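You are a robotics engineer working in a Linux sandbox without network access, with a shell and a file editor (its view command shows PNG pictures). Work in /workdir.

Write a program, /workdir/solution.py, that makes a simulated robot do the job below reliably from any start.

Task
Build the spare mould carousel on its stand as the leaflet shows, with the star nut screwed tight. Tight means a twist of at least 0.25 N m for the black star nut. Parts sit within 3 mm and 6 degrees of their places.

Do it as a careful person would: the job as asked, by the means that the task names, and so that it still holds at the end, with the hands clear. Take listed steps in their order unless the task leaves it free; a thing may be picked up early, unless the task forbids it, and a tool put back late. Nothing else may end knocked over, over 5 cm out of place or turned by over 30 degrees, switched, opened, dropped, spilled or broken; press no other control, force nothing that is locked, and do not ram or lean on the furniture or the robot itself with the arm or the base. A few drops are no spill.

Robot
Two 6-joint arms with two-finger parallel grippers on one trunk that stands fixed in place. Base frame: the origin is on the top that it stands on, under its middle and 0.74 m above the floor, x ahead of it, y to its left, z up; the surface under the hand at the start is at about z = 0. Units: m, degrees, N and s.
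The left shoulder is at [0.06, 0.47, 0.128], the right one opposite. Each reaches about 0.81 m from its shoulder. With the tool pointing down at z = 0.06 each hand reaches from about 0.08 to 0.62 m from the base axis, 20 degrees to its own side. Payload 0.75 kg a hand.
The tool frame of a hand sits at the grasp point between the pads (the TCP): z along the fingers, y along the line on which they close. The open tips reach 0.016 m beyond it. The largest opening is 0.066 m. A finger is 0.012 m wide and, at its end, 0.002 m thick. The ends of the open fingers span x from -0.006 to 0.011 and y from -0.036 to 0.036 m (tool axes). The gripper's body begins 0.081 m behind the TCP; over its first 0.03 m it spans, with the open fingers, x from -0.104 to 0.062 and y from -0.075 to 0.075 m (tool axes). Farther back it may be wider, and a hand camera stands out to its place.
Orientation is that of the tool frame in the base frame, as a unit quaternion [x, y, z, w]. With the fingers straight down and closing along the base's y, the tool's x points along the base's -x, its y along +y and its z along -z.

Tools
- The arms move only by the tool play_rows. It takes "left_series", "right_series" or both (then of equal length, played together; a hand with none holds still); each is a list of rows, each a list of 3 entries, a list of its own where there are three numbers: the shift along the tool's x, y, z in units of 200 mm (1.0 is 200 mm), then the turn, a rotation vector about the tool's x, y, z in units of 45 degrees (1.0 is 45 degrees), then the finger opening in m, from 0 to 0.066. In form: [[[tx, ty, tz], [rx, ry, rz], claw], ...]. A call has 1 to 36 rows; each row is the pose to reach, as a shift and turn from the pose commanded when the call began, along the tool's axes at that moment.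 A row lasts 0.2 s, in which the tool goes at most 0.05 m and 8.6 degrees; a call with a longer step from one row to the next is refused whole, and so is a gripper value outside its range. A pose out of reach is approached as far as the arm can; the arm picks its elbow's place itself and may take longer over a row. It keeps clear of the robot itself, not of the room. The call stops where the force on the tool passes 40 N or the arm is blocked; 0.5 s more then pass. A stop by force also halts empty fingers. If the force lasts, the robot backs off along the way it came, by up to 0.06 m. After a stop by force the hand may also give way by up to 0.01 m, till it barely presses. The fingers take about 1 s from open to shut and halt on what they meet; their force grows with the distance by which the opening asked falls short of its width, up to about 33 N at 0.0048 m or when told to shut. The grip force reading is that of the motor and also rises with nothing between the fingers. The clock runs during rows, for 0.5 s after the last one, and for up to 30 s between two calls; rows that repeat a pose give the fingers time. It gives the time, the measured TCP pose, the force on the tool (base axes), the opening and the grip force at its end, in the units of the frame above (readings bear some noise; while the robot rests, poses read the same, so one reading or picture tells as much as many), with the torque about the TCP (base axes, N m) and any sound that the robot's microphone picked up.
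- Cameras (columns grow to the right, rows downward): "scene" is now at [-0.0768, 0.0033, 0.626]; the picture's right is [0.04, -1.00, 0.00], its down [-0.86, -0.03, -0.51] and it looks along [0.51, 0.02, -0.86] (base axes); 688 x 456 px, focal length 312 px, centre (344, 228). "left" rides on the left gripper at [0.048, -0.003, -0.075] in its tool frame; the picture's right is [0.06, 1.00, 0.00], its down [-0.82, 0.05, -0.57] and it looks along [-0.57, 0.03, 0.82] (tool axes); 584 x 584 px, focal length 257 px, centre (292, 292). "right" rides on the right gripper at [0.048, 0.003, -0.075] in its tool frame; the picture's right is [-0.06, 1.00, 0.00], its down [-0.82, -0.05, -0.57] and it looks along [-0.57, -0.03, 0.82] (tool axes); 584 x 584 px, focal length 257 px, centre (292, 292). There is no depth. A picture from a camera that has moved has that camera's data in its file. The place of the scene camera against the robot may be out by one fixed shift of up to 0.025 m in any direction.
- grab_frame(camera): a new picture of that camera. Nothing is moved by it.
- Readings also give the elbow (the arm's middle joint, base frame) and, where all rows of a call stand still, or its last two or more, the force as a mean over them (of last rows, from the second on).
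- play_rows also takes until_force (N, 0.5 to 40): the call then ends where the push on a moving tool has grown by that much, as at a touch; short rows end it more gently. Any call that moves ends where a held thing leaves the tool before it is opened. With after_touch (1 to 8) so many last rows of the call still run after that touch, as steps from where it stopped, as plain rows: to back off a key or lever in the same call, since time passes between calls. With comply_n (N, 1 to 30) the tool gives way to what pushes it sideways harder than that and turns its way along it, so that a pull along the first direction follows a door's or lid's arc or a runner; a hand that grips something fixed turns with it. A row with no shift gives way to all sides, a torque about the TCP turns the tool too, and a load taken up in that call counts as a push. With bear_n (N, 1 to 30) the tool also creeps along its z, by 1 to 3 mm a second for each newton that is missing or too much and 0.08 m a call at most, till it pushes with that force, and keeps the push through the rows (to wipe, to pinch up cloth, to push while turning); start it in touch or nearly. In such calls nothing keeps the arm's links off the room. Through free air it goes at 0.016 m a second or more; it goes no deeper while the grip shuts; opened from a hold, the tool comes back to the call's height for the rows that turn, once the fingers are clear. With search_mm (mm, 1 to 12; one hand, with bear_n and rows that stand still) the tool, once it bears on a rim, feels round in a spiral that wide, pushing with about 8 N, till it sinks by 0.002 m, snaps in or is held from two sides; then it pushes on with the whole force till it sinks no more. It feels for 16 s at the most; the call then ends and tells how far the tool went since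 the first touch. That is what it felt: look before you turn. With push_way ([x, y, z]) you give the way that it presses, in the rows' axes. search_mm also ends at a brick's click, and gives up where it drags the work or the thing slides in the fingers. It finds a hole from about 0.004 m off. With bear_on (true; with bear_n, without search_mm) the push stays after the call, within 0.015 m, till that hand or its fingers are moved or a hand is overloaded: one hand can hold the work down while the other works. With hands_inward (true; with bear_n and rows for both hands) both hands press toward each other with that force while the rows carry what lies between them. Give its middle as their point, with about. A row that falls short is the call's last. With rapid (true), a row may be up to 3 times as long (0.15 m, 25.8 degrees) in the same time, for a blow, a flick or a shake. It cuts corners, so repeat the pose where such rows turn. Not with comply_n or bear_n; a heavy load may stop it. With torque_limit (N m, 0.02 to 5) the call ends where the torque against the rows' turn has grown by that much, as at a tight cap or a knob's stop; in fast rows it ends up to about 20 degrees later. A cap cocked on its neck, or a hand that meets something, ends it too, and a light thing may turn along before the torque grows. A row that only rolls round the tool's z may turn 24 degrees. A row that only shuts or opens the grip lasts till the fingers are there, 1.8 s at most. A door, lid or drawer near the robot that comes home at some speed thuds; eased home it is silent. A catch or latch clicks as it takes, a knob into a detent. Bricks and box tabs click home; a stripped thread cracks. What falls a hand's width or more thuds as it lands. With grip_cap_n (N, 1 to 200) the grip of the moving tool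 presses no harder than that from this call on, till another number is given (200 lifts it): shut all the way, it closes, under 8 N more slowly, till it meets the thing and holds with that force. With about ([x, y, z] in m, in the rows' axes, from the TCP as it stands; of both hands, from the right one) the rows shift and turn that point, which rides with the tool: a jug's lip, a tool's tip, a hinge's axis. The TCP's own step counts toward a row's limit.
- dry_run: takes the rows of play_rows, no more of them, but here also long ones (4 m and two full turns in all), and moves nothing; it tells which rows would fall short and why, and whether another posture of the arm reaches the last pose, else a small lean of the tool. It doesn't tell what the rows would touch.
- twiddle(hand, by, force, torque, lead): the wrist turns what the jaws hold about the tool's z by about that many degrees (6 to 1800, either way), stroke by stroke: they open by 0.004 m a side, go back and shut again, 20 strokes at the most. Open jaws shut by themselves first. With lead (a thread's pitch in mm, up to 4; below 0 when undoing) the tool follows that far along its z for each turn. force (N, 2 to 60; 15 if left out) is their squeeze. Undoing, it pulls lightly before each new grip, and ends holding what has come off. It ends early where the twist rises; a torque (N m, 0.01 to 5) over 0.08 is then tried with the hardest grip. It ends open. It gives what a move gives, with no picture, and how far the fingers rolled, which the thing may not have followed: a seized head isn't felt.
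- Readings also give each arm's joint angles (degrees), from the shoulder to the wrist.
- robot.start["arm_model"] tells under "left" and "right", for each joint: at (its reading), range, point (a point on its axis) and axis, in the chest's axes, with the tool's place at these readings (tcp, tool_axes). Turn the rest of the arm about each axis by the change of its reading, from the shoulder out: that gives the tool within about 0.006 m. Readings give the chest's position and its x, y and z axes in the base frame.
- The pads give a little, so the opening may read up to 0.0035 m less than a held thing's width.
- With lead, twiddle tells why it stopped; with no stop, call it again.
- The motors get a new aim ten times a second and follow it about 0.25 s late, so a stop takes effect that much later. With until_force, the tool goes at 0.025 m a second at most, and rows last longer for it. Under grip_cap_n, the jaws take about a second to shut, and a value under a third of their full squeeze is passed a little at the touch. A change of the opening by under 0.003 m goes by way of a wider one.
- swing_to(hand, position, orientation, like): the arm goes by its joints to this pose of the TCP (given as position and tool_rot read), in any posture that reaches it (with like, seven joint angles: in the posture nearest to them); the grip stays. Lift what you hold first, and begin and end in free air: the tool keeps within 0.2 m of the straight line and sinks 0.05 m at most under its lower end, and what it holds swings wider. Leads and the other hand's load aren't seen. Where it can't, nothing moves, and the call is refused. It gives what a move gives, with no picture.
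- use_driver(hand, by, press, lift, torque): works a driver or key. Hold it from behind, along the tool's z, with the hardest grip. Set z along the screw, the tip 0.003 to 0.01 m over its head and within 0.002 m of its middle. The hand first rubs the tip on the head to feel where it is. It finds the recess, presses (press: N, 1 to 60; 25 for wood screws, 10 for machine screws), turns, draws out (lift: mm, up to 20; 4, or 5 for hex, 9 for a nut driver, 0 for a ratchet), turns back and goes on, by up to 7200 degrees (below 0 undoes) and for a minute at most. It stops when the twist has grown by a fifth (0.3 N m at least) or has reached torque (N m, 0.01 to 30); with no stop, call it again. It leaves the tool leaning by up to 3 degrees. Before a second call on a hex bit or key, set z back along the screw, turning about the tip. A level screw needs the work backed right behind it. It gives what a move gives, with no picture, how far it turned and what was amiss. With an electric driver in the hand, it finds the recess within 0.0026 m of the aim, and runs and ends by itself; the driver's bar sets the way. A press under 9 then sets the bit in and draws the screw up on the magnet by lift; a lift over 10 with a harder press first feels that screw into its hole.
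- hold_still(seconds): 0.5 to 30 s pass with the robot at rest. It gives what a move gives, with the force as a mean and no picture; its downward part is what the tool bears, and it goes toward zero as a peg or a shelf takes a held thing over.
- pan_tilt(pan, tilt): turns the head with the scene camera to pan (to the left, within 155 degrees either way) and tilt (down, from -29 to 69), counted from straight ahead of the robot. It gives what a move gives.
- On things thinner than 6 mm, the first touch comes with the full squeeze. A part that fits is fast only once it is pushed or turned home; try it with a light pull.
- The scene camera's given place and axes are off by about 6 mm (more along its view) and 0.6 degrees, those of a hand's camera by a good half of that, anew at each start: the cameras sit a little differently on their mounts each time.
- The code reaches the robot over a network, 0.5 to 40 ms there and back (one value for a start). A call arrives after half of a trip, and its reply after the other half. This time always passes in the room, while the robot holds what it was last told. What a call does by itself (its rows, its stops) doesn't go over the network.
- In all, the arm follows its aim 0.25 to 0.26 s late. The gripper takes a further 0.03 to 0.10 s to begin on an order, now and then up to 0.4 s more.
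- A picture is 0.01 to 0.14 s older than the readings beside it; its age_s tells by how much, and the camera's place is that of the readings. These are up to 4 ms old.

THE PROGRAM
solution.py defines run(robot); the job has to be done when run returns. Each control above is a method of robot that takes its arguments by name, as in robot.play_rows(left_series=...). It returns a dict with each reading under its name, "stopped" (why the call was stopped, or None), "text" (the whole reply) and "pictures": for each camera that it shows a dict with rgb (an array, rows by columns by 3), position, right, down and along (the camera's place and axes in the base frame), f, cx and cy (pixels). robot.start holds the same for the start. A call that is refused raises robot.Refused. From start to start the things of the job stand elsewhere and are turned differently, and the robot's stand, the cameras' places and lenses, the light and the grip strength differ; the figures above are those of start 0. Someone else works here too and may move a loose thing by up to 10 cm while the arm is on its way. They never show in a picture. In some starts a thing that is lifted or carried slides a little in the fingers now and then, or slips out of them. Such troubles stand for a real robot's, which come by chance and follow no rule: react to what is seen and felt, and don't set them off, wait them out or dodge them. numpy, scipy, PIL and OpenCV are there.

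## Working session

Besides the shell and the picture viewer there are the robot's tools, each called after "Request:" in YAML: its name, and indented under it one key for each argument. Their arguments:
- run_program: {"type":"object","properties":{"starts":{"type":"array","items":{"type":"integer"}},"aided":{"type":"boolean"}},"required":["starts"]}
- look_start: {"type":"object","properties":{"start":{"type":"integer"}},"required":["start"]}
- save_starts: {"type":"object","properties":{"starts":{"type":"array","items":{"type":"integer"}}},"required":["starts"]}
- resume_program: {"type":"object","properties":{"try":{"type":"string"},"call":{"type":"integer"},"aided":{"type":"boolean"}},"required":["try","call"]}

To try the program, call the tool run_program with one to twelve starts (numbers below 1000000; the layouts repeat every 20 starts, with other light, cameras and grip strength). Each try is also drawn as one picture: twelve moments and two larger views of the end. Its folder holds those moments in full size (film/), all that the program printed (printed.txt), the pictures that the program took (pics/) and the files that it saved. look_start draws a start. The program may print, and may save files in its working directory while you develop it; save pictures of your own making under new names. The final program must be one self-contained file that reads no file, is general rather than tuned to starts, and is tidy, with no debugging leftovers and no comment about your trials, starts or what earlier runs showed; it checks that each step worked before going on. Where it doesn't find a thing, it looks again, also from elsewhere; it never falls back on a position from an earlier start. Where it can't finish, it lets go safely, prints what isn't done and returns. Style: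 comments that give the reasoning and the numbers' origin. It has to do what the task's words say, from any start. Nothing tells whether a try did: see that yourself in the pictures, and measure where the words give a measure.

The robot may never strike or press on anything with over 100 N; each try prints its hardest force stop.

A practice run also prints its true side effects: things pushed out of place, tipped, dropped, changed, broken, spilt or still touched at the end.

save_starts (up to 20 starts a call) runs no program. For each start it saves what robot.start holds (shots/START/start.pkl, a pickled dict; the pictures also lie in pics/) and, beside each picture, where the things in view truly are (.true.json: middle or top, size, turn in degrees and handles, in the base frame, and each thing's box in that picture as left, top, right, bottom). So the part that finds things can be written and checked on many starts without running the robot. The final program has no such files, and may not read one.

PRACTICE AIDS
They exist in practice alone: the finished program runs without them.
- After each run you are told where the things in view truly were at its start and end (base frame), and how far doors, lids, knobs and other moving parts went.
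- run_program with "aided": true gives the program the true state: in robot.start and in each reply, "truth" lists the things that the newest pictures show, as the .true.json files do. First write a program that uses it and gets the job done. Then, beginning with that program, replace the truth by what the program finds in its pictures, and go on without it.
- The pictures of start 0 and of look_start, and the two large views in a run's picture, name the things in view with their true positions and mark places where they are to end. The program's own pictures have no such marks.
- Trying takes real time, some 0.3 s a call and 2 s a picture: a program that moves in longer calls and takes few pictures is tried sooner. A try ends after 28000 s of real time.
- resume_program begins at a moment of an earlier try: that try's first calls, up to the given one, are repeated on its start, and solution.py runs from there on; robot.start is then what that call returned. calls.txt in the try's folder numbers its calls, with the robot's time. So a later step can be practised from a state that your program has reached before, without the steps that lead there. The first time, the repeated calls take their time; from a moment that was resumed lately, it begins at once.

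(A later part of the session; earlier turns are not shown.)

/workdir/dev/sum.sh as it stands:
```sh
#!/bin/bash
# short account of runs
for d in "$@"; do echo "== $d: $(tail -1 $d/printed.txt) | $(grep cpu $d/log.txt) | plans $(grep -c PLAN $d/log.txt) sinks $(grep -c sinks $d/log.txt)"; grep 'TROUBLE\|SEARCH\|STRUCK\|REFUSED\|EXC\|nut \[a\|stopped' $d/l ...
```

Request:
run_program:
  starts: [161,167,171,178,179,160,163,165]
  aided: true

```text
start 161: the program ran to its end; ended at 1023 s after 397 calls; force stops 0; side effects: none; picture: runs/024_start161/film.png
truly, at the start (base frame, m): brass thrust ring middle [0.588, 0.39, 0.005], turned 96.0 degrees; index plate middle [0.18, 0.209, 0.019], turned 112.0 degrees; nylon cup mould middle [0.462, -0.157, 0.024], turned -124.0 degrees; brass ejector middle [0.317, -0.026, 0.016], turned -2.0 degrees; nylon cup mould middle [0.492, -0.38, 0.024], turned 151.0 degrees; brass ejector middle [0.167, -0.29, 0.011], turned -163.0 degrees; nylon cup mould middle [0.102, 0.02, 0.024], turned -14.0 degrees; brass ejector middle [0.253, -0.099, 0.011], turned -165.0 degrees; nylon cup mould middle [0.143, -0.143, 0.024], turned -160.0 degrees; brass ejector middle [0.296, -0.37, 0.011], turned 10.0 degrees; nylon cup mould middle [0.273, -0.214, 0.024], turned -156.0 degrees; brass ejector middle [0.38, -0.034, 0.011], turned 28.0 degrees; blue clamp bell middle [0.556, -0.27, 0.025], turned -24.0 degrees; black star nut middle [0.426, 0.154, 0.01], turned 28.0 degrees; carousel leaflet middle [0.622, 0.054, 0.133], turned -90.0 degrees
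truly, at the end (base frame, m): index plate middle [0.32, 0.05, 0.078], turned 127.0 degrees; nylon cup mould middle [0.341, -0.012, 0.084], turned -114.0 degrees; brass ejector middle [0.267, 0.089, 0.057], turned 113.0 degrees; nylon cup mould middle [0.386, 0.051, 0.084], turned 33.0 degrees; brass ejector middle [0.387, 0.052, 0.057], turned 140.0 degrees; nylon cup mould middle [0.266, 0.088, 0.084], turned 81.0 degrees; brass ejector middle [0.341, 0.114, 0.057], turned -151.0 degrees; nylon cup mould middle [0.34, 0.114, 0.084], turned -129.0 degrees; brass ejector middle [0.342, -0.012, 0.057], turned -167.0 degrees; nylon cup mould middle [0.268, 0.011, 0.084], turned -155.0 degrees; brass ejector middle [0.268, 0.011, 0.057], turned 80.0 degrees; blue clamp bell middle [0.32, 0.05, 0.098], turned 25.0 degrees; black star nut middle [0.32, 0.05, 0.133], turned -148.0 degrees; guide pillar middle [0.42, 0.455, 0.066], turned -90.0 degrees; guide pillar middle [0.42, 0.505, 0.066], turned -90.0 degrees; brass guide bush middle [0.337, 0.47, 0.013], turned -90.0 degrees
Trying again: the cup mould is not where it was.
The carousel is built and its nut is tight.

start 167: the program ran to its end; ended at 1009 s after 419 calls; force stops 0; side effects: none; picture: runs/024_start167/film.png
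truly, at the start (base frame, m): brass thrust ring middle [0.348, 0.374, 0.005], turned 176.0 degrees; index plate middle [0.162, 0.216, 0.019], turned 118.0 degrees; nylon cup mould middle [0.052, -0.225, 0.024], turned -21.0 degrees; brass ejector middle [0.564, -0.369, 0.011], turned -43.0 degrees; nylon cup mould middle [0.2, -0.162, 0.024], turned -91.0 degrees; brass ejector middle [0.286, -0.104, 0.011], turned 78.0 degrees; nylon cup mould middle [0.124, 0.011, 0.024], turned -133.0 degrees; brass ejector middle [0.365, 0.002, 0.016], turned 11.0 degrees; nylon cup mould middle [0.196, -0.377, 0.024], turned -5.0 degrees; brass ejector middle [0.09, -0.106, 0.011], turned 114.0 degrees; nylon cup mould middle [0.611, -0.206, 0.024], turned -141.0 degrees; brass ejector middle [0.339, -0.187, 0.011], turned -138.0 degrees; blue clamp bell middle [0.434, -0.148, 0.025], turned 116.0 degrees; black star nut middle [0.348, 0.164, 0.01], turned -45.0 degrees; carousel leaflet middle [0.616, 0.084, 0.133], turned -89.0 degrees; guide pillar middle [0.42, 0.455, 0.066], turned -90.0 degrees
truly, at the end (base frame, m): index plate middle [0.32, 0.05, 0.078], turned 126.0 degrees; nylon cup mould middle [0.267, 0.01, 0.084], turned -45.0 degrees; brass ejector middle [0.267, 0.089, 0.057], turned 124.0 degrees; nylon cup mould middle [0.386, 0.05, 0.084], turned -127.0 degrees; brass ejector middle [0.341, -0.013, 0.057], turned 81.0 degrees; nylon cup mould middle [0.267, 0.089, 0.083], turned -107.0 degrees; brass ejector middle [0.387, 0.051, 0.057], turned -144.0 degrees; nylon cup mould middle [0.34, 0.113, 0.084], turned 174.0 degrees; brass ejector middle [0.267, 0.01, 0.057], turned 94.0 degrees; nylon cup mould middle [0.341, -0.012, 0.084], turned -84.0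 degrees; brass ejector middle [0.34, 0.113, 0.057], turned 167.0 degrees; blue clamp bell middle [0.32, 0.05, 0.098], turned 124.0 degrees; black star nut middle [0.32, 0.05, 0.133], turned 49.0 degrees; guide pillar middle [0.42, 0.455, 0.066], turned -90.0 degrees; guide pillar middle [0.42, 0.505, 0.066], turned -90.0 degrees; brass guide bush middle [0.337, 0.47, 0.013], turned -90.0 degrees
The carousel is built and its nut is tight.

start 171: the program ran to its end; ended at 1039 s after 425 calls; force stops 0; side effects: none; picture: runs/024_start171/film.png
truly, at the start (base frame, m): brass thrust ring middle [0.499, 0.435, 0.005], turned -94.0 degrees; index plate middle [0.183, 0.172, 0.019], turned 98.0 degrees; nylon cup mould middle [0.315, -0.163, 0.024], turned -165.0 degrees; brass ejector middle [0.41, -0.234, 0.011], turned 117.0 degrees; nylon cup mould middle [0.019, -0.264, 0.024], turned -100.0 degrees; brass ejector middle [0.577, -0.338, 0.011], turned 178.0 degrees; nylon cup mould middle [0.409, -0.036, 0.024], turned 100.0 degrees; brass ejector middle [0.155, -0.002, 0.011], turned -76.0 degrees; nylon cup mould middle [0.159, -0.238, 0.024], turned -32.0 degrees; brass ejector middle [0.303, -0.279, 0.029], turned -171.0 degrees; nylon cup mould middle [0.427, 0.054, 0.024], turned -97.0 degrees; brass ejector middle [0.595, -0.195, 0.011], turned 10.0 degrees; blue clamp bell middle [0.243, -0.414, 0.025], turned -87.0 degrees; black star nut middle [0.347, 0.252, 0.01], turned 83.0 degrees; carousel leaflet middle [0.59, 0.102, 0.133], turned -89.0 degrees
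truly, at the end (base frame, m): index plate middle [0.32, 0.05, 0.078], turned 125.0 degrees; nylon cup mould middle [0.266, 0.011, 0.084], turned -177.0 degrees; brass ejector middle [0.387, 0.049, 0.057], turned -179.0 degrees; nylon cup mould middle [0.386, 0.049, 0.083], turned 137.0 degrees; brass ejector middle [0.34, -0.014, 0.057], turned -111.0 degrees; nylon cup mould middle [0.34, -0.013, 0.083], turned 103.0 degrees; brass ejector middle [0.268, 0.089, 0.057], turned -174.0 degrees; nylon cup mould middle [0.267, 0.089, 0.084], turned 35.0 degrees; brass ejector middle [0.266, 0.011, 0.057], turned -20.0 degrees; nylon cup mould middle [0.341, 0.112, 0.084], turned -102.0 degrees; brass ejector middle [0.342, 0.112, 0.057], turned 144.0 degrees; blue clamp bell middle [0.32, 0.05, 0.098], turned -128.0 degrees; black star nut middle [0.32, 0.05, 0.133], turned 171.0 degrees; guide pillar middle [0.42, 0.455, 0.066], turned -90.0 degrees; guide pillar middle [0.42, 0.505, 0.066], turned -90.0 degrees; brass guide bush middle [0.337, 0.47, 0.013], turned -90.0 degrees
Trying again: the cup mould has slipped out of the fingers.
The carousel is built and its nut is tight.

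start 178: the program ran to its end; ended at 1030 s after 410 calls; force stops 0; side effects: none; picture: runs/024_start178/film.png
truly, at the start (base frame, m): brass thrust ring middle [0.457, 0.323, 0.005], turned -101.0 degrees; index plate middle [0.244, 0.158, 0.019], turned 26.0 degrees; nylon cup mould middle [0.245, -0.175, 0.024], turned -90.0 degrees; brass ejector middle [0.298, -0.251, 0.011], turned 73.0 degrees; nylon cup mould middle [0.134, -0.091, 0.024], turned 115.0 degrees; brass ejector middle [0.032, -0.226, 0.011], turned -102.0 degrees; nylon cup mould middle [0.208, -0.458, 0.024], turned 92.0 degrees; brass ejector middle [0.325, -0.438, 0.011], turned -159.0 degrees; nylon cup mould middle [0.344, -0.146, 0.024], turned 50.0 degrees; brass ejector middle [0.119, -0.347, 0.011], turned -127.0 degrees; nylon cup mould middle [0.438, 0.012, 0.024], turned -168.0 degrees; brass ejector middle [0.469, -0.432, 0.011], turned -146.0 degrees; blue clamp bell middle [0.617, -0.316, 0.025], turned 137.0 degrees; black star nut middle [0.422, 0.186, 0.01], turned -174.0 degrees; guide pillar middle [0.42, 0.455, 0.066], turned -90.0 degrees; guide pillar middle [0.42, 0.405, 0.066], turned -90.0 degrees
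truly, at the end (base frame, m): index plate middle [0.32, 0.0, 0.078], turned 54.0 degrees; nylon cup mould middle [0.266, -0.038, 0.083], turned -100.0 degrees; brass ejector middle [0.34, 0.062, 0.057], turned 170.0 degrees; nylon cup mould middle [0.267, 0.04, 0.083], turned 143.0 degrees; brass ejector middle [0.386, 0.0, 0.057], turned 116.0 degrees; nylon cup mould middle [0.386, 0.0, 0.084], turned -104.0 degrees; brass ejector middle [0.339, -0.063, 0.057], turned -98.0 degrees; nylon cup mould middle [0.339, -0.063, 0.084], turned 50.0 degrees; brass ejector middle [0.267, 0.039, 0.057], turned 84.0 degrees; nylon cup mould middle [0.341, 0.062, 0.084], turned 179.0 degrees; brass ejector middle [0.266, -0.038, 0.057], turned -123.0 degrees; blue clamp bell middle [0.32, 0.0, 0.098], turned 160.0 degrees; black star nut middle [0.32, 0.0, 0.133], turned -72.0 degrees; guide pillar middle [0.42, 0.405, 0.066], turned -90.0 degrees; guide pillar middle [0.42, 0.455, 0.066], turned -90.0 degrees; blue die spring middle [0.337, 0.49, 0.025], turned -90.0 degrees
Trying again: the thrust ring is not where it was.
Trying again: the ejector has slipped out of the fingers.
The carousel is built and its nut is tight.

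start 179: the program ran to its end; ended at 1005 s after 396 calls; force stops 0; side effects: none; picture: runs/024_start179/film.png
truly, at the start (base frame, m): brass thrust ring middle [0.555, 0.382, 0.005], turned -134.0 degrees; index plate middle [0.177, 0.225, 0.019], turned 161.0 degrees; nylon cup mould middle [0.463, -0.154, 0.024], turned 95.0 degrees; brass ejector middle [0.324, -0.198, 0.011], turned -88.0 degrees; nylon cup mould middle [0.227, -0.158, 0.024], turned -97.0 degrees; brass ejector middle [0.3, -0.347, 0.011], turned 91.0 degrees; nylon cup mould middle [0.374, -0.052, 0.024], turned -18.0 degrees; brass ejector middle [0.144, -0.204, 0.011], turned -26.0 degrees; nylon cup mould middle [0.435, 0.142, 0.024], turned 160.0 degrees; brass ejector middle [0.445, -0.397, 0.011], turned -170.0 degrees; nylon cup mould middle [0.216, -0.022, 0.024], turned 118.0 degrees; brass ejector middle [0.194, -0.397, 0.011], turned 77.0 degrees; blue clamp bell middle [0.559, -0.232, 0.025], turned -82.0 degrees; black star nut middle [0.437, 0.309, 0.01], turned -64.0 degrees; carousel leaflet middle [0.614, 0.05, 0.133], turned -90.0 degrees
truly, at the end (base frame, m): index plate middle [0.32, 0.05, 0.078], turned -162.0 degrees; nylon cup mould middle [0.34, -0.012, 0.083], turned 113.0 degrees; brass ejector middle [0.34, 0.113, 0.057], turned 174.0 degrees; nylon cup mould middle [0.386, 0.05, 0.083], turned -174.0 degrees; brass ejector middle [0.266, 0.088, 0.057], turned -158.0 degrees; nylon cup mould middle [0.267, 0.011, 0.083], turned -27.0 degrees; brass ejector middle [0.341, -0.012, 0.057], turned -170.0 degrees; nylon cup mould middle [0.34, 0.113, 0.084], turned 167.0 degrees; brass ejector middle [0.386, 0.05, 0.057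], turned 179.0 degrees; nylon cup mould middle [0.266, 0.088, 0.084], turned 133.0 degrees; brass ejector middle [0.266, 0.011, 0.057], turned 68.0 degrees; blue clamp bell middle [0.32, 0.05, 0.098], turned -34.0 degrees; black star nut middle [0.32, 0.05, 0.133], turned -7.0 degrees; guide pillar middle [0.42, 0.455, 0.066], turned -90.0 degrees; guide pillar middle [0.42, 0.505, 0.066], turned -90.0 degrees; brass guide bush middle [0.337, 0.47, 0.013], turned -90.0 degrees
The carousel is built and its nut is tight.

start 160: the program ran to its end; ended at 1152 s after 431 calls; force stops 0; side effects: none; picture: runs/024_start160/film.png
truly, at the start (base frame, m): brass thrust ring middle [0.493, 0.387, 0.005], turned -124.0 degrees; index plate middle [0.172, 0.246, 0.019], turned 10.0 degrees; nylon cup mould middle [0.415, -0.02, 0.024], turned -173.0 degrees; brass ejector middle [0.109, 0.003, 0.011], turned 154.0 degrees; nylon cup mould middle [0.197, -0.148, 0.024], turned -14.0 degrees; brass ejector middle [0.582, -0.287, 0.011], turned -127.0 degrees; nylon cup mould middle [0.317, -0.121, 0.024], turned -174.0 degrees; brass ejector middle [0.112, -0.179, 0.011], turned -26.0 degrees; nylon cup mould middle [0.301, -0.214, 0.024], turned 164.0 degrees; brass ejector middle [0.489, -0.252, 0.011], turned -92.0 degrees; nylon cup mould middle [0.194, 0.016, 0.024], turned 98.0 degrees; brass ejector middle [0.15, -0.276, 0.011], turned 138.0 degrees; blue clamp bell middle [0.433, -0.167, 0.025], turned 120.0 degrees; black star nut middle [0.383, 0.156, 0.01], turned -58.0 degrees; carousel leaflet middle [0.615, 0.04, 0.133], turned -91.0 degrees; guide pillar middle [0.42, 0.455, 0.066], turned -90.0 degrees
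truly, at the end (base frame, m): index plate middle [0.32, 0.05, 0.078], turned -18.0 degrees; nylon cup mould middle [0.34, 0.113, 0.083], turned -178.0 degrees; brass ejector middle [0.268, 0.01, 0.057], turned 72.0 degrees; nylon cup mould middle [0.267, 0.088, 0.083], turned 9.0 degrees; brass ejector middle [0.341, -0.012, 0.057], turned -108.0 degrees; nylon cup mould middle [0.267, 0.011, 0.084], turned 172.0 degrees; brass ejector middle [0.386, 0.05, 0.057], turned 167.0 degrees; nylon cup mould middle [0.386, 0.051, 0.084], turned 78.0 degrees; brass ejector middle [0.34, 0.113, 0.057], turned 138.0 degrees; nylon cup mould middle [0.341, -0.012, 0.084], turned 128.0 degrees; brass ejector middle [0.266, 0.088, 0.057], turned 162.0 degrees; blue clamp bell middle [0.32, 0.05, 0.098], turned 124.0 degrees; black star nut middle [0.32, 0.05, 0.133], turned 112.0 degrees; guide pillar middle [0.42, 0.455, 0.066], turned -90.0 degrees; guide pillar middle [0.42, 0.505, 0.066], turned -90.0 degrees; brass guide bush middle [0.337, 0.47, 0.013], turned -90.0 degrees
Trying again: the star nut is not where it was.
Trying again: the index plate has slipped out of the fingers.
Trying again: the cup mould has slipped out of the fingers.
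Trying again: the ejector has slipped out of the fingers.
The carousel is built and its nut is tight.

start 163: the program ran to its end; ended at 1087 s after 429 calls; force stops 0; side effects: none; picture: runs/024_start163/film.png
truly, at the start (base frame, m): brass thrust ring middle [0.517, 0.287, 0.005], turned -71.0 degrees; index plate middle [0.153, 0.227, 0.019], turned -105.0 degrees; nylon cup mould middle [0.132, 0.023, 0.024], turned 113.0 degrees; brass ejector middle [0.209, -0.16, 0.011], turned 81.0 degrees; nylon cup mould middle [0.297, -0.422, 0.024], turned 115.0 degrees; brass ejector middle [0.139, -0.081, 0.011], turned 10.0 degrees; nylon cup mould middle [0.389, -0.118, 0.024], turned -8.0 degrees; brass ejector middle [0.449, -0.407, 0.011], turned 109.0 degrees; nylon cup mould middle [0.319, -0.267, 0.024], turned -56.0 degrees; brass ejector middle [0.215, -0.414, 0.011], turned -125.0 degrees; nylon cup mould middle [0.383, 0.041, 0.024], turned 179.0 degrees; brass ejector middle [0.295, -0.163, 0.011], turned -161.0 degrees; blue clamp bell middle [0.469, -0.281, 0.025], turned 141.0 degrees; black star nut middle [0.352, 0.228, 0.01], turned -31.0 degrees; guide pillar middle [0.37, 0.455, 0.066], turned -90.0 degrees; guide pillar middle [0.37, 0.405, 0.066], turned -90.0 degrees
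truly, at the end (base frame, m): index plate middle [0.27, 0.0, 0.078], turned -90.0 degrees; nylon cup mould middle [0.217, 0.039, 0.083], turned 112.0 degrees; brass ejector middle [0.291, 0.063, 0.057], turned 165.0 degrees; nylon cup mould middle [0.336, 0.0, 0.084], turned 9.0 degrees; brass ejector middle [0.217, 0.039, 0.057], turned -125.0 degrees; nylon cup mould middle [0.29, -0.064, 0.084], turned 3.0 degrees; brass ejector middle [0.336, -0.001, 0.057], turned 113.0 degrees; nylon cup mould middle [0.216, -0.039, 0.083], turned -55.0 degrees; brass ejector middle [0.217, -0.039, 0.057], turned 89.0 degrees; nylon cup mould middle [0.291, 0.062, 0.084], turned 176.0 degrees; brass ejector middle [0.29, -0.064, 0.057], turned 103.0 degrees; blue clamp bell middle [0.27, 0.0, 0.098], turned -136.0 degrees; black star nut middle [0.27, 0.0, 0.133], turned 44.0 degrees; guide pillar middle [0.37, 0.455, 0.066], turned -90.0 degrees; guide pillar middle [0.37, 0.405, 0.066], turned -90.0 degrees; blue die spring middle [0.287, 0.49, 0.025], turned -90.0 degrees
Trying again: the ejector has slipped out of the fingers.
The carousel is built and its nut is tight.

start 165: the program ran to its end; ended at 1080 s after 438 calls; force stops 0; side effects: none; picture: runs/024_start165/film.png
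truly, at the start (base frame, m): brass thrust ring middle [0.527, 0.271, 0.005], turned -85.0 degrees; index plate middle [0.305, 0.289, 0.019], turned -74.0 degrees; nylon cup mould middle [0.226, -0.093, 0.024], turned -133.0 degrees; brass ejector middle [0.188, 0.003, 0.011], turned -107.0 degrees; nylon cup mould middle [0.211, -0.393, 0.024], turned 32.0 degrees; brass ejector middle [0.535, -0.369, 0.011], turned 92.0 degrees; nylon cup mould middle [0.253, -0.211, 0.024], turned -19.0 degrees; brass ejector middle [0.121, -0.193, 0.011], turned -41.0 degrees; nylon cup mould middle [0.181, 0.104, 0.024], turned -160.0 degrees; brass ejector middle [0.414, -0.032, 0.011], turned -130.0 degrees; nylon cup mould middle [0.413, 0.095, 0.024], turned -39.0 degrees; brass ejector middle [0.396, -0.385, 0.011], turned -152.0 degrees; blue clamp bell middle [0.396, -0.204, 0.025], turned -93.0 degrees; black star nut middle [0.484, 0.452, 0.01], turned -101.0 degrees; carousel leaflet middle [0.6, 0.017, 0.133], turned -91.0 degrees
truly, at the end (base frame, m): index plate middle [0.32, 0.05, 0.078], turned -90.0 degrees; nylon cup mould middle [0.34, -0.013, 0.084], turned -124.0 degrees; brass ejector middle [0.341, 0.112, 0.057], turned -72.0 degrees; nylon cup mould middle [0.387, 0.05, 0.084], turned -122.0 degrees; brass ejector middle [0.267, 0.011, 0.057], turned 68.0 degrees; nylon cup mould middle [0.267, 0.011, 0.083], turned -21.0 degrees; brass ejector middle [0.34, -0.014, 0.057], turned -141.0 degrees; nylon cup mould middle [0.267, 0.089, 0.084], turned -146.0 degrees; brass ejector middle [0.387, 0.05, 0.057], turned -171.0 degrees; nylon cup mould middle [0.341, 0.112, 0.084], turned -41.0 degrees; brass ejector middle [0.267, 0.089, 0.057], turned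 123.0 degrees; blue clamp bell middle [0.32, 0.05, 0.098], turned -131.0 degrees; black star nut middle [0.32, 0.05, 0.133], turned -73.0 degrees; guide pillar middle [0.42, 0.455, 0.066], turned -90.0 degrees; guide pillar middle [0.42, 0.505, 0.066], turned -90.0 degrees; brass guide bush middle [0.337, 0.47, 0.013], turned -90.0 degrees
Trying again: there is no way to take the star nut.
The carousel is built and its nut is tight.
```

```bash
cd /workdir && dev/sum.sh runs/024_* && python3 dev/knock.py runs/024_*
```

```text
== runs/024_start160: The carousel is built and its nut is tight. | 431 cpu 230.4 time 1152 | plans 21 sinks 29
 60 TROUBLE the star nut is not where it was
 85    >> play_rows {} stopped in row 12 (left hand): the held thing left the tool; the commanded pose is now the measured one | left joints allow a turn about the tool's
 85 TROUBLE the index plate has slipped out of the fingers
 87 SEARCH ['index plate']
182    >> play_rows {} stopped in row 12 (left hand): the held thing left the tool; the commanded pose is now the measured one | left joints allow a turn about the tool's
182 TROUBLE the cup mould has slipped out of the fingers
184 SEARCH ['cup mould']
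273    >> play_rows {} stopped in row 9 (right hand): the held thing left the tool; the commanded pose is now the measured one | right joints allow a turn about the tool'
273 TROUBLE the ejector has slipped out of the fingers
279 SEARCH ['ejector']
421    >> play_rows {'torque_limit': 0.2} stopped in row 8 (left hand): the torque grew by the amount asked; the commanded pose is now the measured one | left joints allo
425    >> play_rows {'torque_limit': 0.48} stopped in row 10 (left hand): the torque grew by the amount asked; the commanded pose is now the measured one | left joints al
428 nut [array([-0.61, -0.72,  2.3 ])]
== runs/024_start161: The carousel is built and its nut is tight. | 397 cpu 201.8 time 1023 | plans 17 sinks 32
109 TROUBLE the cup mould is not where it was
387    >> play_rows {'torque_limit': 0.2} stopped in row 8 (left hand): the torque grew by the amount asked; the commanded pose is now the measured one | left joints allo
391    >> play_rows {'torque_limit': 0.48} stopped in row 13 (left hand): the torque grew by the amount asked; the commanded pose is now the measured one | left joints al
394 nut [array([-0.08, -0.66,  1.32])]
== runs/024_start163: The carousel is built and its nut is tight. | 429 cpu 240.3 time 1087 | plans 19 sinks 32
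205    >> play_rows {} stopped in row 8 (right hand): the held thing left the tool; the commanded pose is now the measured one | right joints allow a turn about the tool'
205 TROUBLE the ejector has slipped out of the fingers
207 SEARCH ['ejector']
419    >> play_rows {'torque_limit': 0.2} stopped in row 7 (left hand): the torque grew by the amount asked; the commanded pose is now the measured one | left joints allo
423    >> play_rows {'torque_limit': 0.48} stopped in row 11 (left hand): the torque grew by the amount asked; the commanded pose is now the measured one | left joints al
426 nut [array([0.29, 0.19, 0.83])]
== runs/024_start165: The carousel is built and its nut is tight. | 438 cpu 203.3 time 1080 | plans 17 sinks 32
357 TROUBLE there is no way to take the star nut
428    >> play_rows {'torque_limit': 0.2} stopped in row 7 (left hand): the torque grew by the amount asked; the commanded pose is now the measured one | left joints allo
432    >> play_rows {'torque_limit': 0.48} stopped in row 12 (left hand): the torque grew by the amount asked; the commanded pose is now the measured one | left joints al
435 nut [array([-0.3 ,  0.33,  0.39])]
== runs/024_start167: The carousel is built and its nut is tight. | 419 cpu 187.9 time 1009 | plans 17 sinks 32
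409    >> play_rows {'torque_limit': 0.2} stopped in row 7 (left hand): the torque grew by the amount asked; the commanded pose is now the measured one | left joints allo
413    >> play_rows {'torque_limit': 0.48} stopped in row 13 (left hand): the torque grew by the amount asked; the commanded pose is now the measured one | left joints al
416 nut [array([-0.54,  0.15,  1.52])]
== runs/024_start171: The carousel is built and its nut is tight. | 425 cpu 182.5 time 1039 | plans 17 sinks 32
 49    >> play_rows {} stopped in row 10 (left hand): the held thing left the tool; the commanded pose is now the measured one | left joints allow a turn about the tool's
 49 TROUBLE the cup mould has slipped out of the fingers
 51 SEARCH ['cup mould']
415    >> play_rows {'torque_limit': 0.2} stopped in row 7 (left hand): the torque grew by the amount asked; the commanded pose is now the measured one | left joints allo
419    >> play_rows {'torque_limit': 0.48} stopped in row 11 (left hand): the torque grew by the amount asked; the commanded pose is now the measured one | left joints al
422 nut [array([ 0.37, -0.25,  1.1 ])]
== runs/024_start178: The carousel is built and its nut is tight. | 410 cpu 202.3 time 1030 | plans 19 sinks 28
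 46 TROUBLE the thrust ring is not where it was
172    >> play_rows {} stopped in row 9 (right hand): the held thing left the tool; the commanded pose is now the measured one | right joints allow a turn about the tool'
172 TROUBLE the ejector has slipped out of the fingers
174 SEARCH ['ejector']
400    >> play_rows {'torque_limit': 0.2} stopped in row 7 (left hand): the torque grew by the amount asked; the commanded pose is now the measured one | left joints allo
404    >> play_rows {'torque_limit': 0.48} stopped in row 20 (left hand): the torque grew by the amount asked; the commanded pose is now the measured one | left joints al
407 nut [array([-0.21, -0.42,  1.25])]
== runs/024_start179: The carousel is built and its nut is tight. | 396 cpu 175.3 time 1006 | plans 17 sinks 27
386    >> play_rows {'torque_limit': 0.2} stopped in row 7 (left hand): the torque grew by the amount asked; the commanded pose is now the measured one | left joints allo
390    >> play_rows {'torque_limit': 0.48} stopped in row 10 (left hand): the torque grew by the amount asked; the commanded pose is now the measured one | left joints al
393 nut [array([-0.36,  0.03,  0.82])]
024_start160 330 ss ejector [ 0.318 -0.201  0.011] by 7 (hand 81)
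024_start161 
024_start163 
024_start165 
024_start167 39 ss ejector [ 0.302 -0.243  0.011] by 7 (hand 65)
024_start171 
024_start178 
024_start179 
```

```bash
cd /workdir && awk '$1>=350 && $1<=436' runs/024_start165/log.txt | cut -c1-200; grep -n "no way" runs/02[0-3]_*/log.txt | cut -c1-150; ls runs | tr '\n' ' '
```

```text
351 sinks -1 [-0.45  0.34  1.59]
354   look right step [-0.08  0.16 -0.08  0.28  0.18  0.24] mo9/1 mo9/2 mo9/2 be6/1 | map 16
354 placed True [-2.45 -0.68  3.23 -0.06 -1.19 -0.36]
357   look left step [-0.01  0.06  0.02  0.47 -0.07  0.39] nu9/2 | map 16
357 TROUBLE there is no way to take the star nut
357 PLAN star nut [0.49 0.45 0.01] left tilt 45 cost 5.242 [0.44 0.34 0.  ]
360   look left step [ 0.12  0.04  0.01  0.37 -0.98  0.11] nu9/1 | map 16
360 pick star nut moved [0.1  0.04 0.12] room 0.6562
361    MISS left 6.286 load 0
363 at [-0.23 -0.43  0.06]
364 grip 0.0449
367 held (0.96, 0.65, array([-0.25, -0.37, -0.18,  0.16, -0.31, -0.07]))
367   look left step [0. 0. 0. 0. 0. 0.]  | map 15
368 sinks -0.5 [-0.3  -0.28  0.55]
371   look left step [ 0.03  0.    0.01  0.02 -0.35  0.06] nu9/0 | map 16
371 placed True [ 0.02  0.   -0.17  0.11 -0.57  0.09]
371 PLAN star nut [0.44 0.34 0.01] left tilt 0 cost 0.2104 final
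374   look left step [ 0.02 -0.    0.   -0.04 -0.28  0.34] nu8/1 | map 16
374 pick star nut moved [0.06 0.07 0.09] room 1.311
376 at [-0.22  0.43  0.95]
377 grip 0.0446
380 held (0.9, 0.92, array([-0.12, -0.17, -0.02,  0.39,  0.11,  0.37]))
380   look left step [ 0.01  0.26 -0.39 -0.22  0.59 -0.11] mo9/1 mo9/1 mo9/0 ej9/2 ej10/2 ej10/1 be9/1 | map 15
383 sinks 10.2 [ 0.09  0.15 12.17]
384 sinks 5 [-0.28  0.15  9.71]
385    >> play_rows {'torque_limit': 0.2} None | left joints allow a turn about the tool's z of: [10.0, -340.0]
388   look left step [-0.01  0.19 -0.26 -0.18  0.55 -0.34] mo8/1 mo9/2 mo9/1 mo8/1 mo9/1 ej10/1 ej10/1 ej10/1 ej10/1 ej10/1 be9/3 nu9/0 | map 16
388 placed True [ 0.05 -0.04 -0.98 -0.02 -0.03  0.25]
393   look left step [ 0.03  0.07 -0.16  0.16  0.11 -0.45] mo8/2 mo9/2 mo9/1 mo9/2 mo9/1 ej10/1 ej10/1 ej10/1 ej10/1 be9/2 nu9/1 | map 16
393 pick star nut moved [-0.1   0.18 -0.41] room 1.766
399 at [-0.58  0.31  1.23]
400 grip 0.0448
404    >> play_rows {'torque_limit': 0.2} None | left joints allow a turn about the tool's z of: [10.0, -340.0]
404 stroke 299.4 False 5.675 0.0446
408    >> play_rows {'torque_limit': 0.2} None | left joints allow a turn about the tool's z of: [10.0, -340.0]
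408 stroke 300 False 3.375 0.0452
412    >> play_rows {'torque_limit': 0.2} None | left joints allow a turn about the tool's z of: [10.0, -340.0]
412 stroke 300 False 2.199 0.0448
416    >> play_rows {'torque_limit': 0.2} None | left joints allow a turn about the tool's z of: [10.0, -340.0]
416 stroke 300.1 False 0.5487 0.0444
420    >> play_rows {'torque_limit': 0.2} None | left joints allow a turn about the tool's z of: [10.0, -340.0]
420 stroke 299.9 False -0.5994 0.0453
424    >> play_rows {'torque_limit': 0.2} None | left joints allow a turn about the tool's z of: [10.0, -340.0]
424 stroke 300.3 False -2.526 0.0449
428    >> play_rows {'torque_limit': 0.2} stopped in row 7 (left hand): the torque grew by the amount asked; the commanded pose is now the measured one | left joints allow a turn about the tool's z of
428 stroke 299.7 True -1.79 0.0447
432    >> play_rows {'torque_limit': 0.48} stopped in row 12 (left hand): the torque grew by the amount asked; the commanded pose is now the measured one | left joints allow a turn about the tool's z 
432 tight True 17.07 -2.759
435   look left step [-0.    0.19 -0.2   0.07  0.4  -0.12] mo9/2 mo9/1 mo9/1 mo9/1 mo9/1 ej10/2 ej10/1 ej10/1 ej10/1 be9/2 nu9/0 | map 16
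435 nut [array([-0.3 ,  0.33,  0.39])]
runs/021_start115/log.txt:169:281 TROUBLE there is no way to take the ejector
runs/021_start115/log.txt:171:284 TROUBLE there is no way to take the ejector
runs/021_start115/log.txt:173:287 TROUBLE there is no way to take the ejector
runs/021_start115/log.txt:175:289 TROUBLE there is no way to take the ejector
runs/021_start115/log.txt:177:291 TROUBLE there is no way to take the ejector
runs/021_start115/log.txt:179:293 TROUBLE there is no way to take the ejector
runs/021_start115/log.txt:181:295 TROUBLE there is no way to take the ejector
runs/021_start115/log.txt:183:297 TROUBLE there is no way to take the ejector
runs/021_start115/log.txt:186:301 TROUBLE there is no way to take the ejector
runs/021_start115/log.txt:188:303 TROUBLE there is no way to take the ejector
runs/021_start115/log.txt:190:305 TROUBLE there is no way to take the ejector
runs/021_start115/log.txt:192:307 TROUBLE there is no way to take the ejector
runs/021_start115/log.txt:194:309 TROUBLE there is no way to take the ejector
runs/022_start125/log.txt:195:338 TROUBLE there is no way to take the star nut
002_start1 003_start0 004_start0 005_start0 006_start0 007_start0 007_start1 008_start0 009_start0 009_start1 009_start11 009_start12 009_start14 009_start7 010_start0 011_start0 012_start20 012_start21 012_start22 013_start20 014_start20 015_start20 016_start43 016_start47 016_start51 016_start54 017_start61 017_start62 017_start66 017_start68 018_start81 018_start86 018_start87 018_start88 019_start84 019_start92 019_start95 019_start97 019_start98 019_start99 020_start98 021_start104 021_start115 021_start118 021_start85 021_start89 021_start90 022_start120 022_start122 022_start125 022_start133 022_start135 022_start136 023_start141 023_start143 023_start144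 023_start146 023_start147 023_start148 023_start149 023_start150 023_start151 023_start152 023_start154 023_start157 024_start160 024_start161 024_start163 024_start165 024_start167 024_start171 024_start178 024_start179 
```

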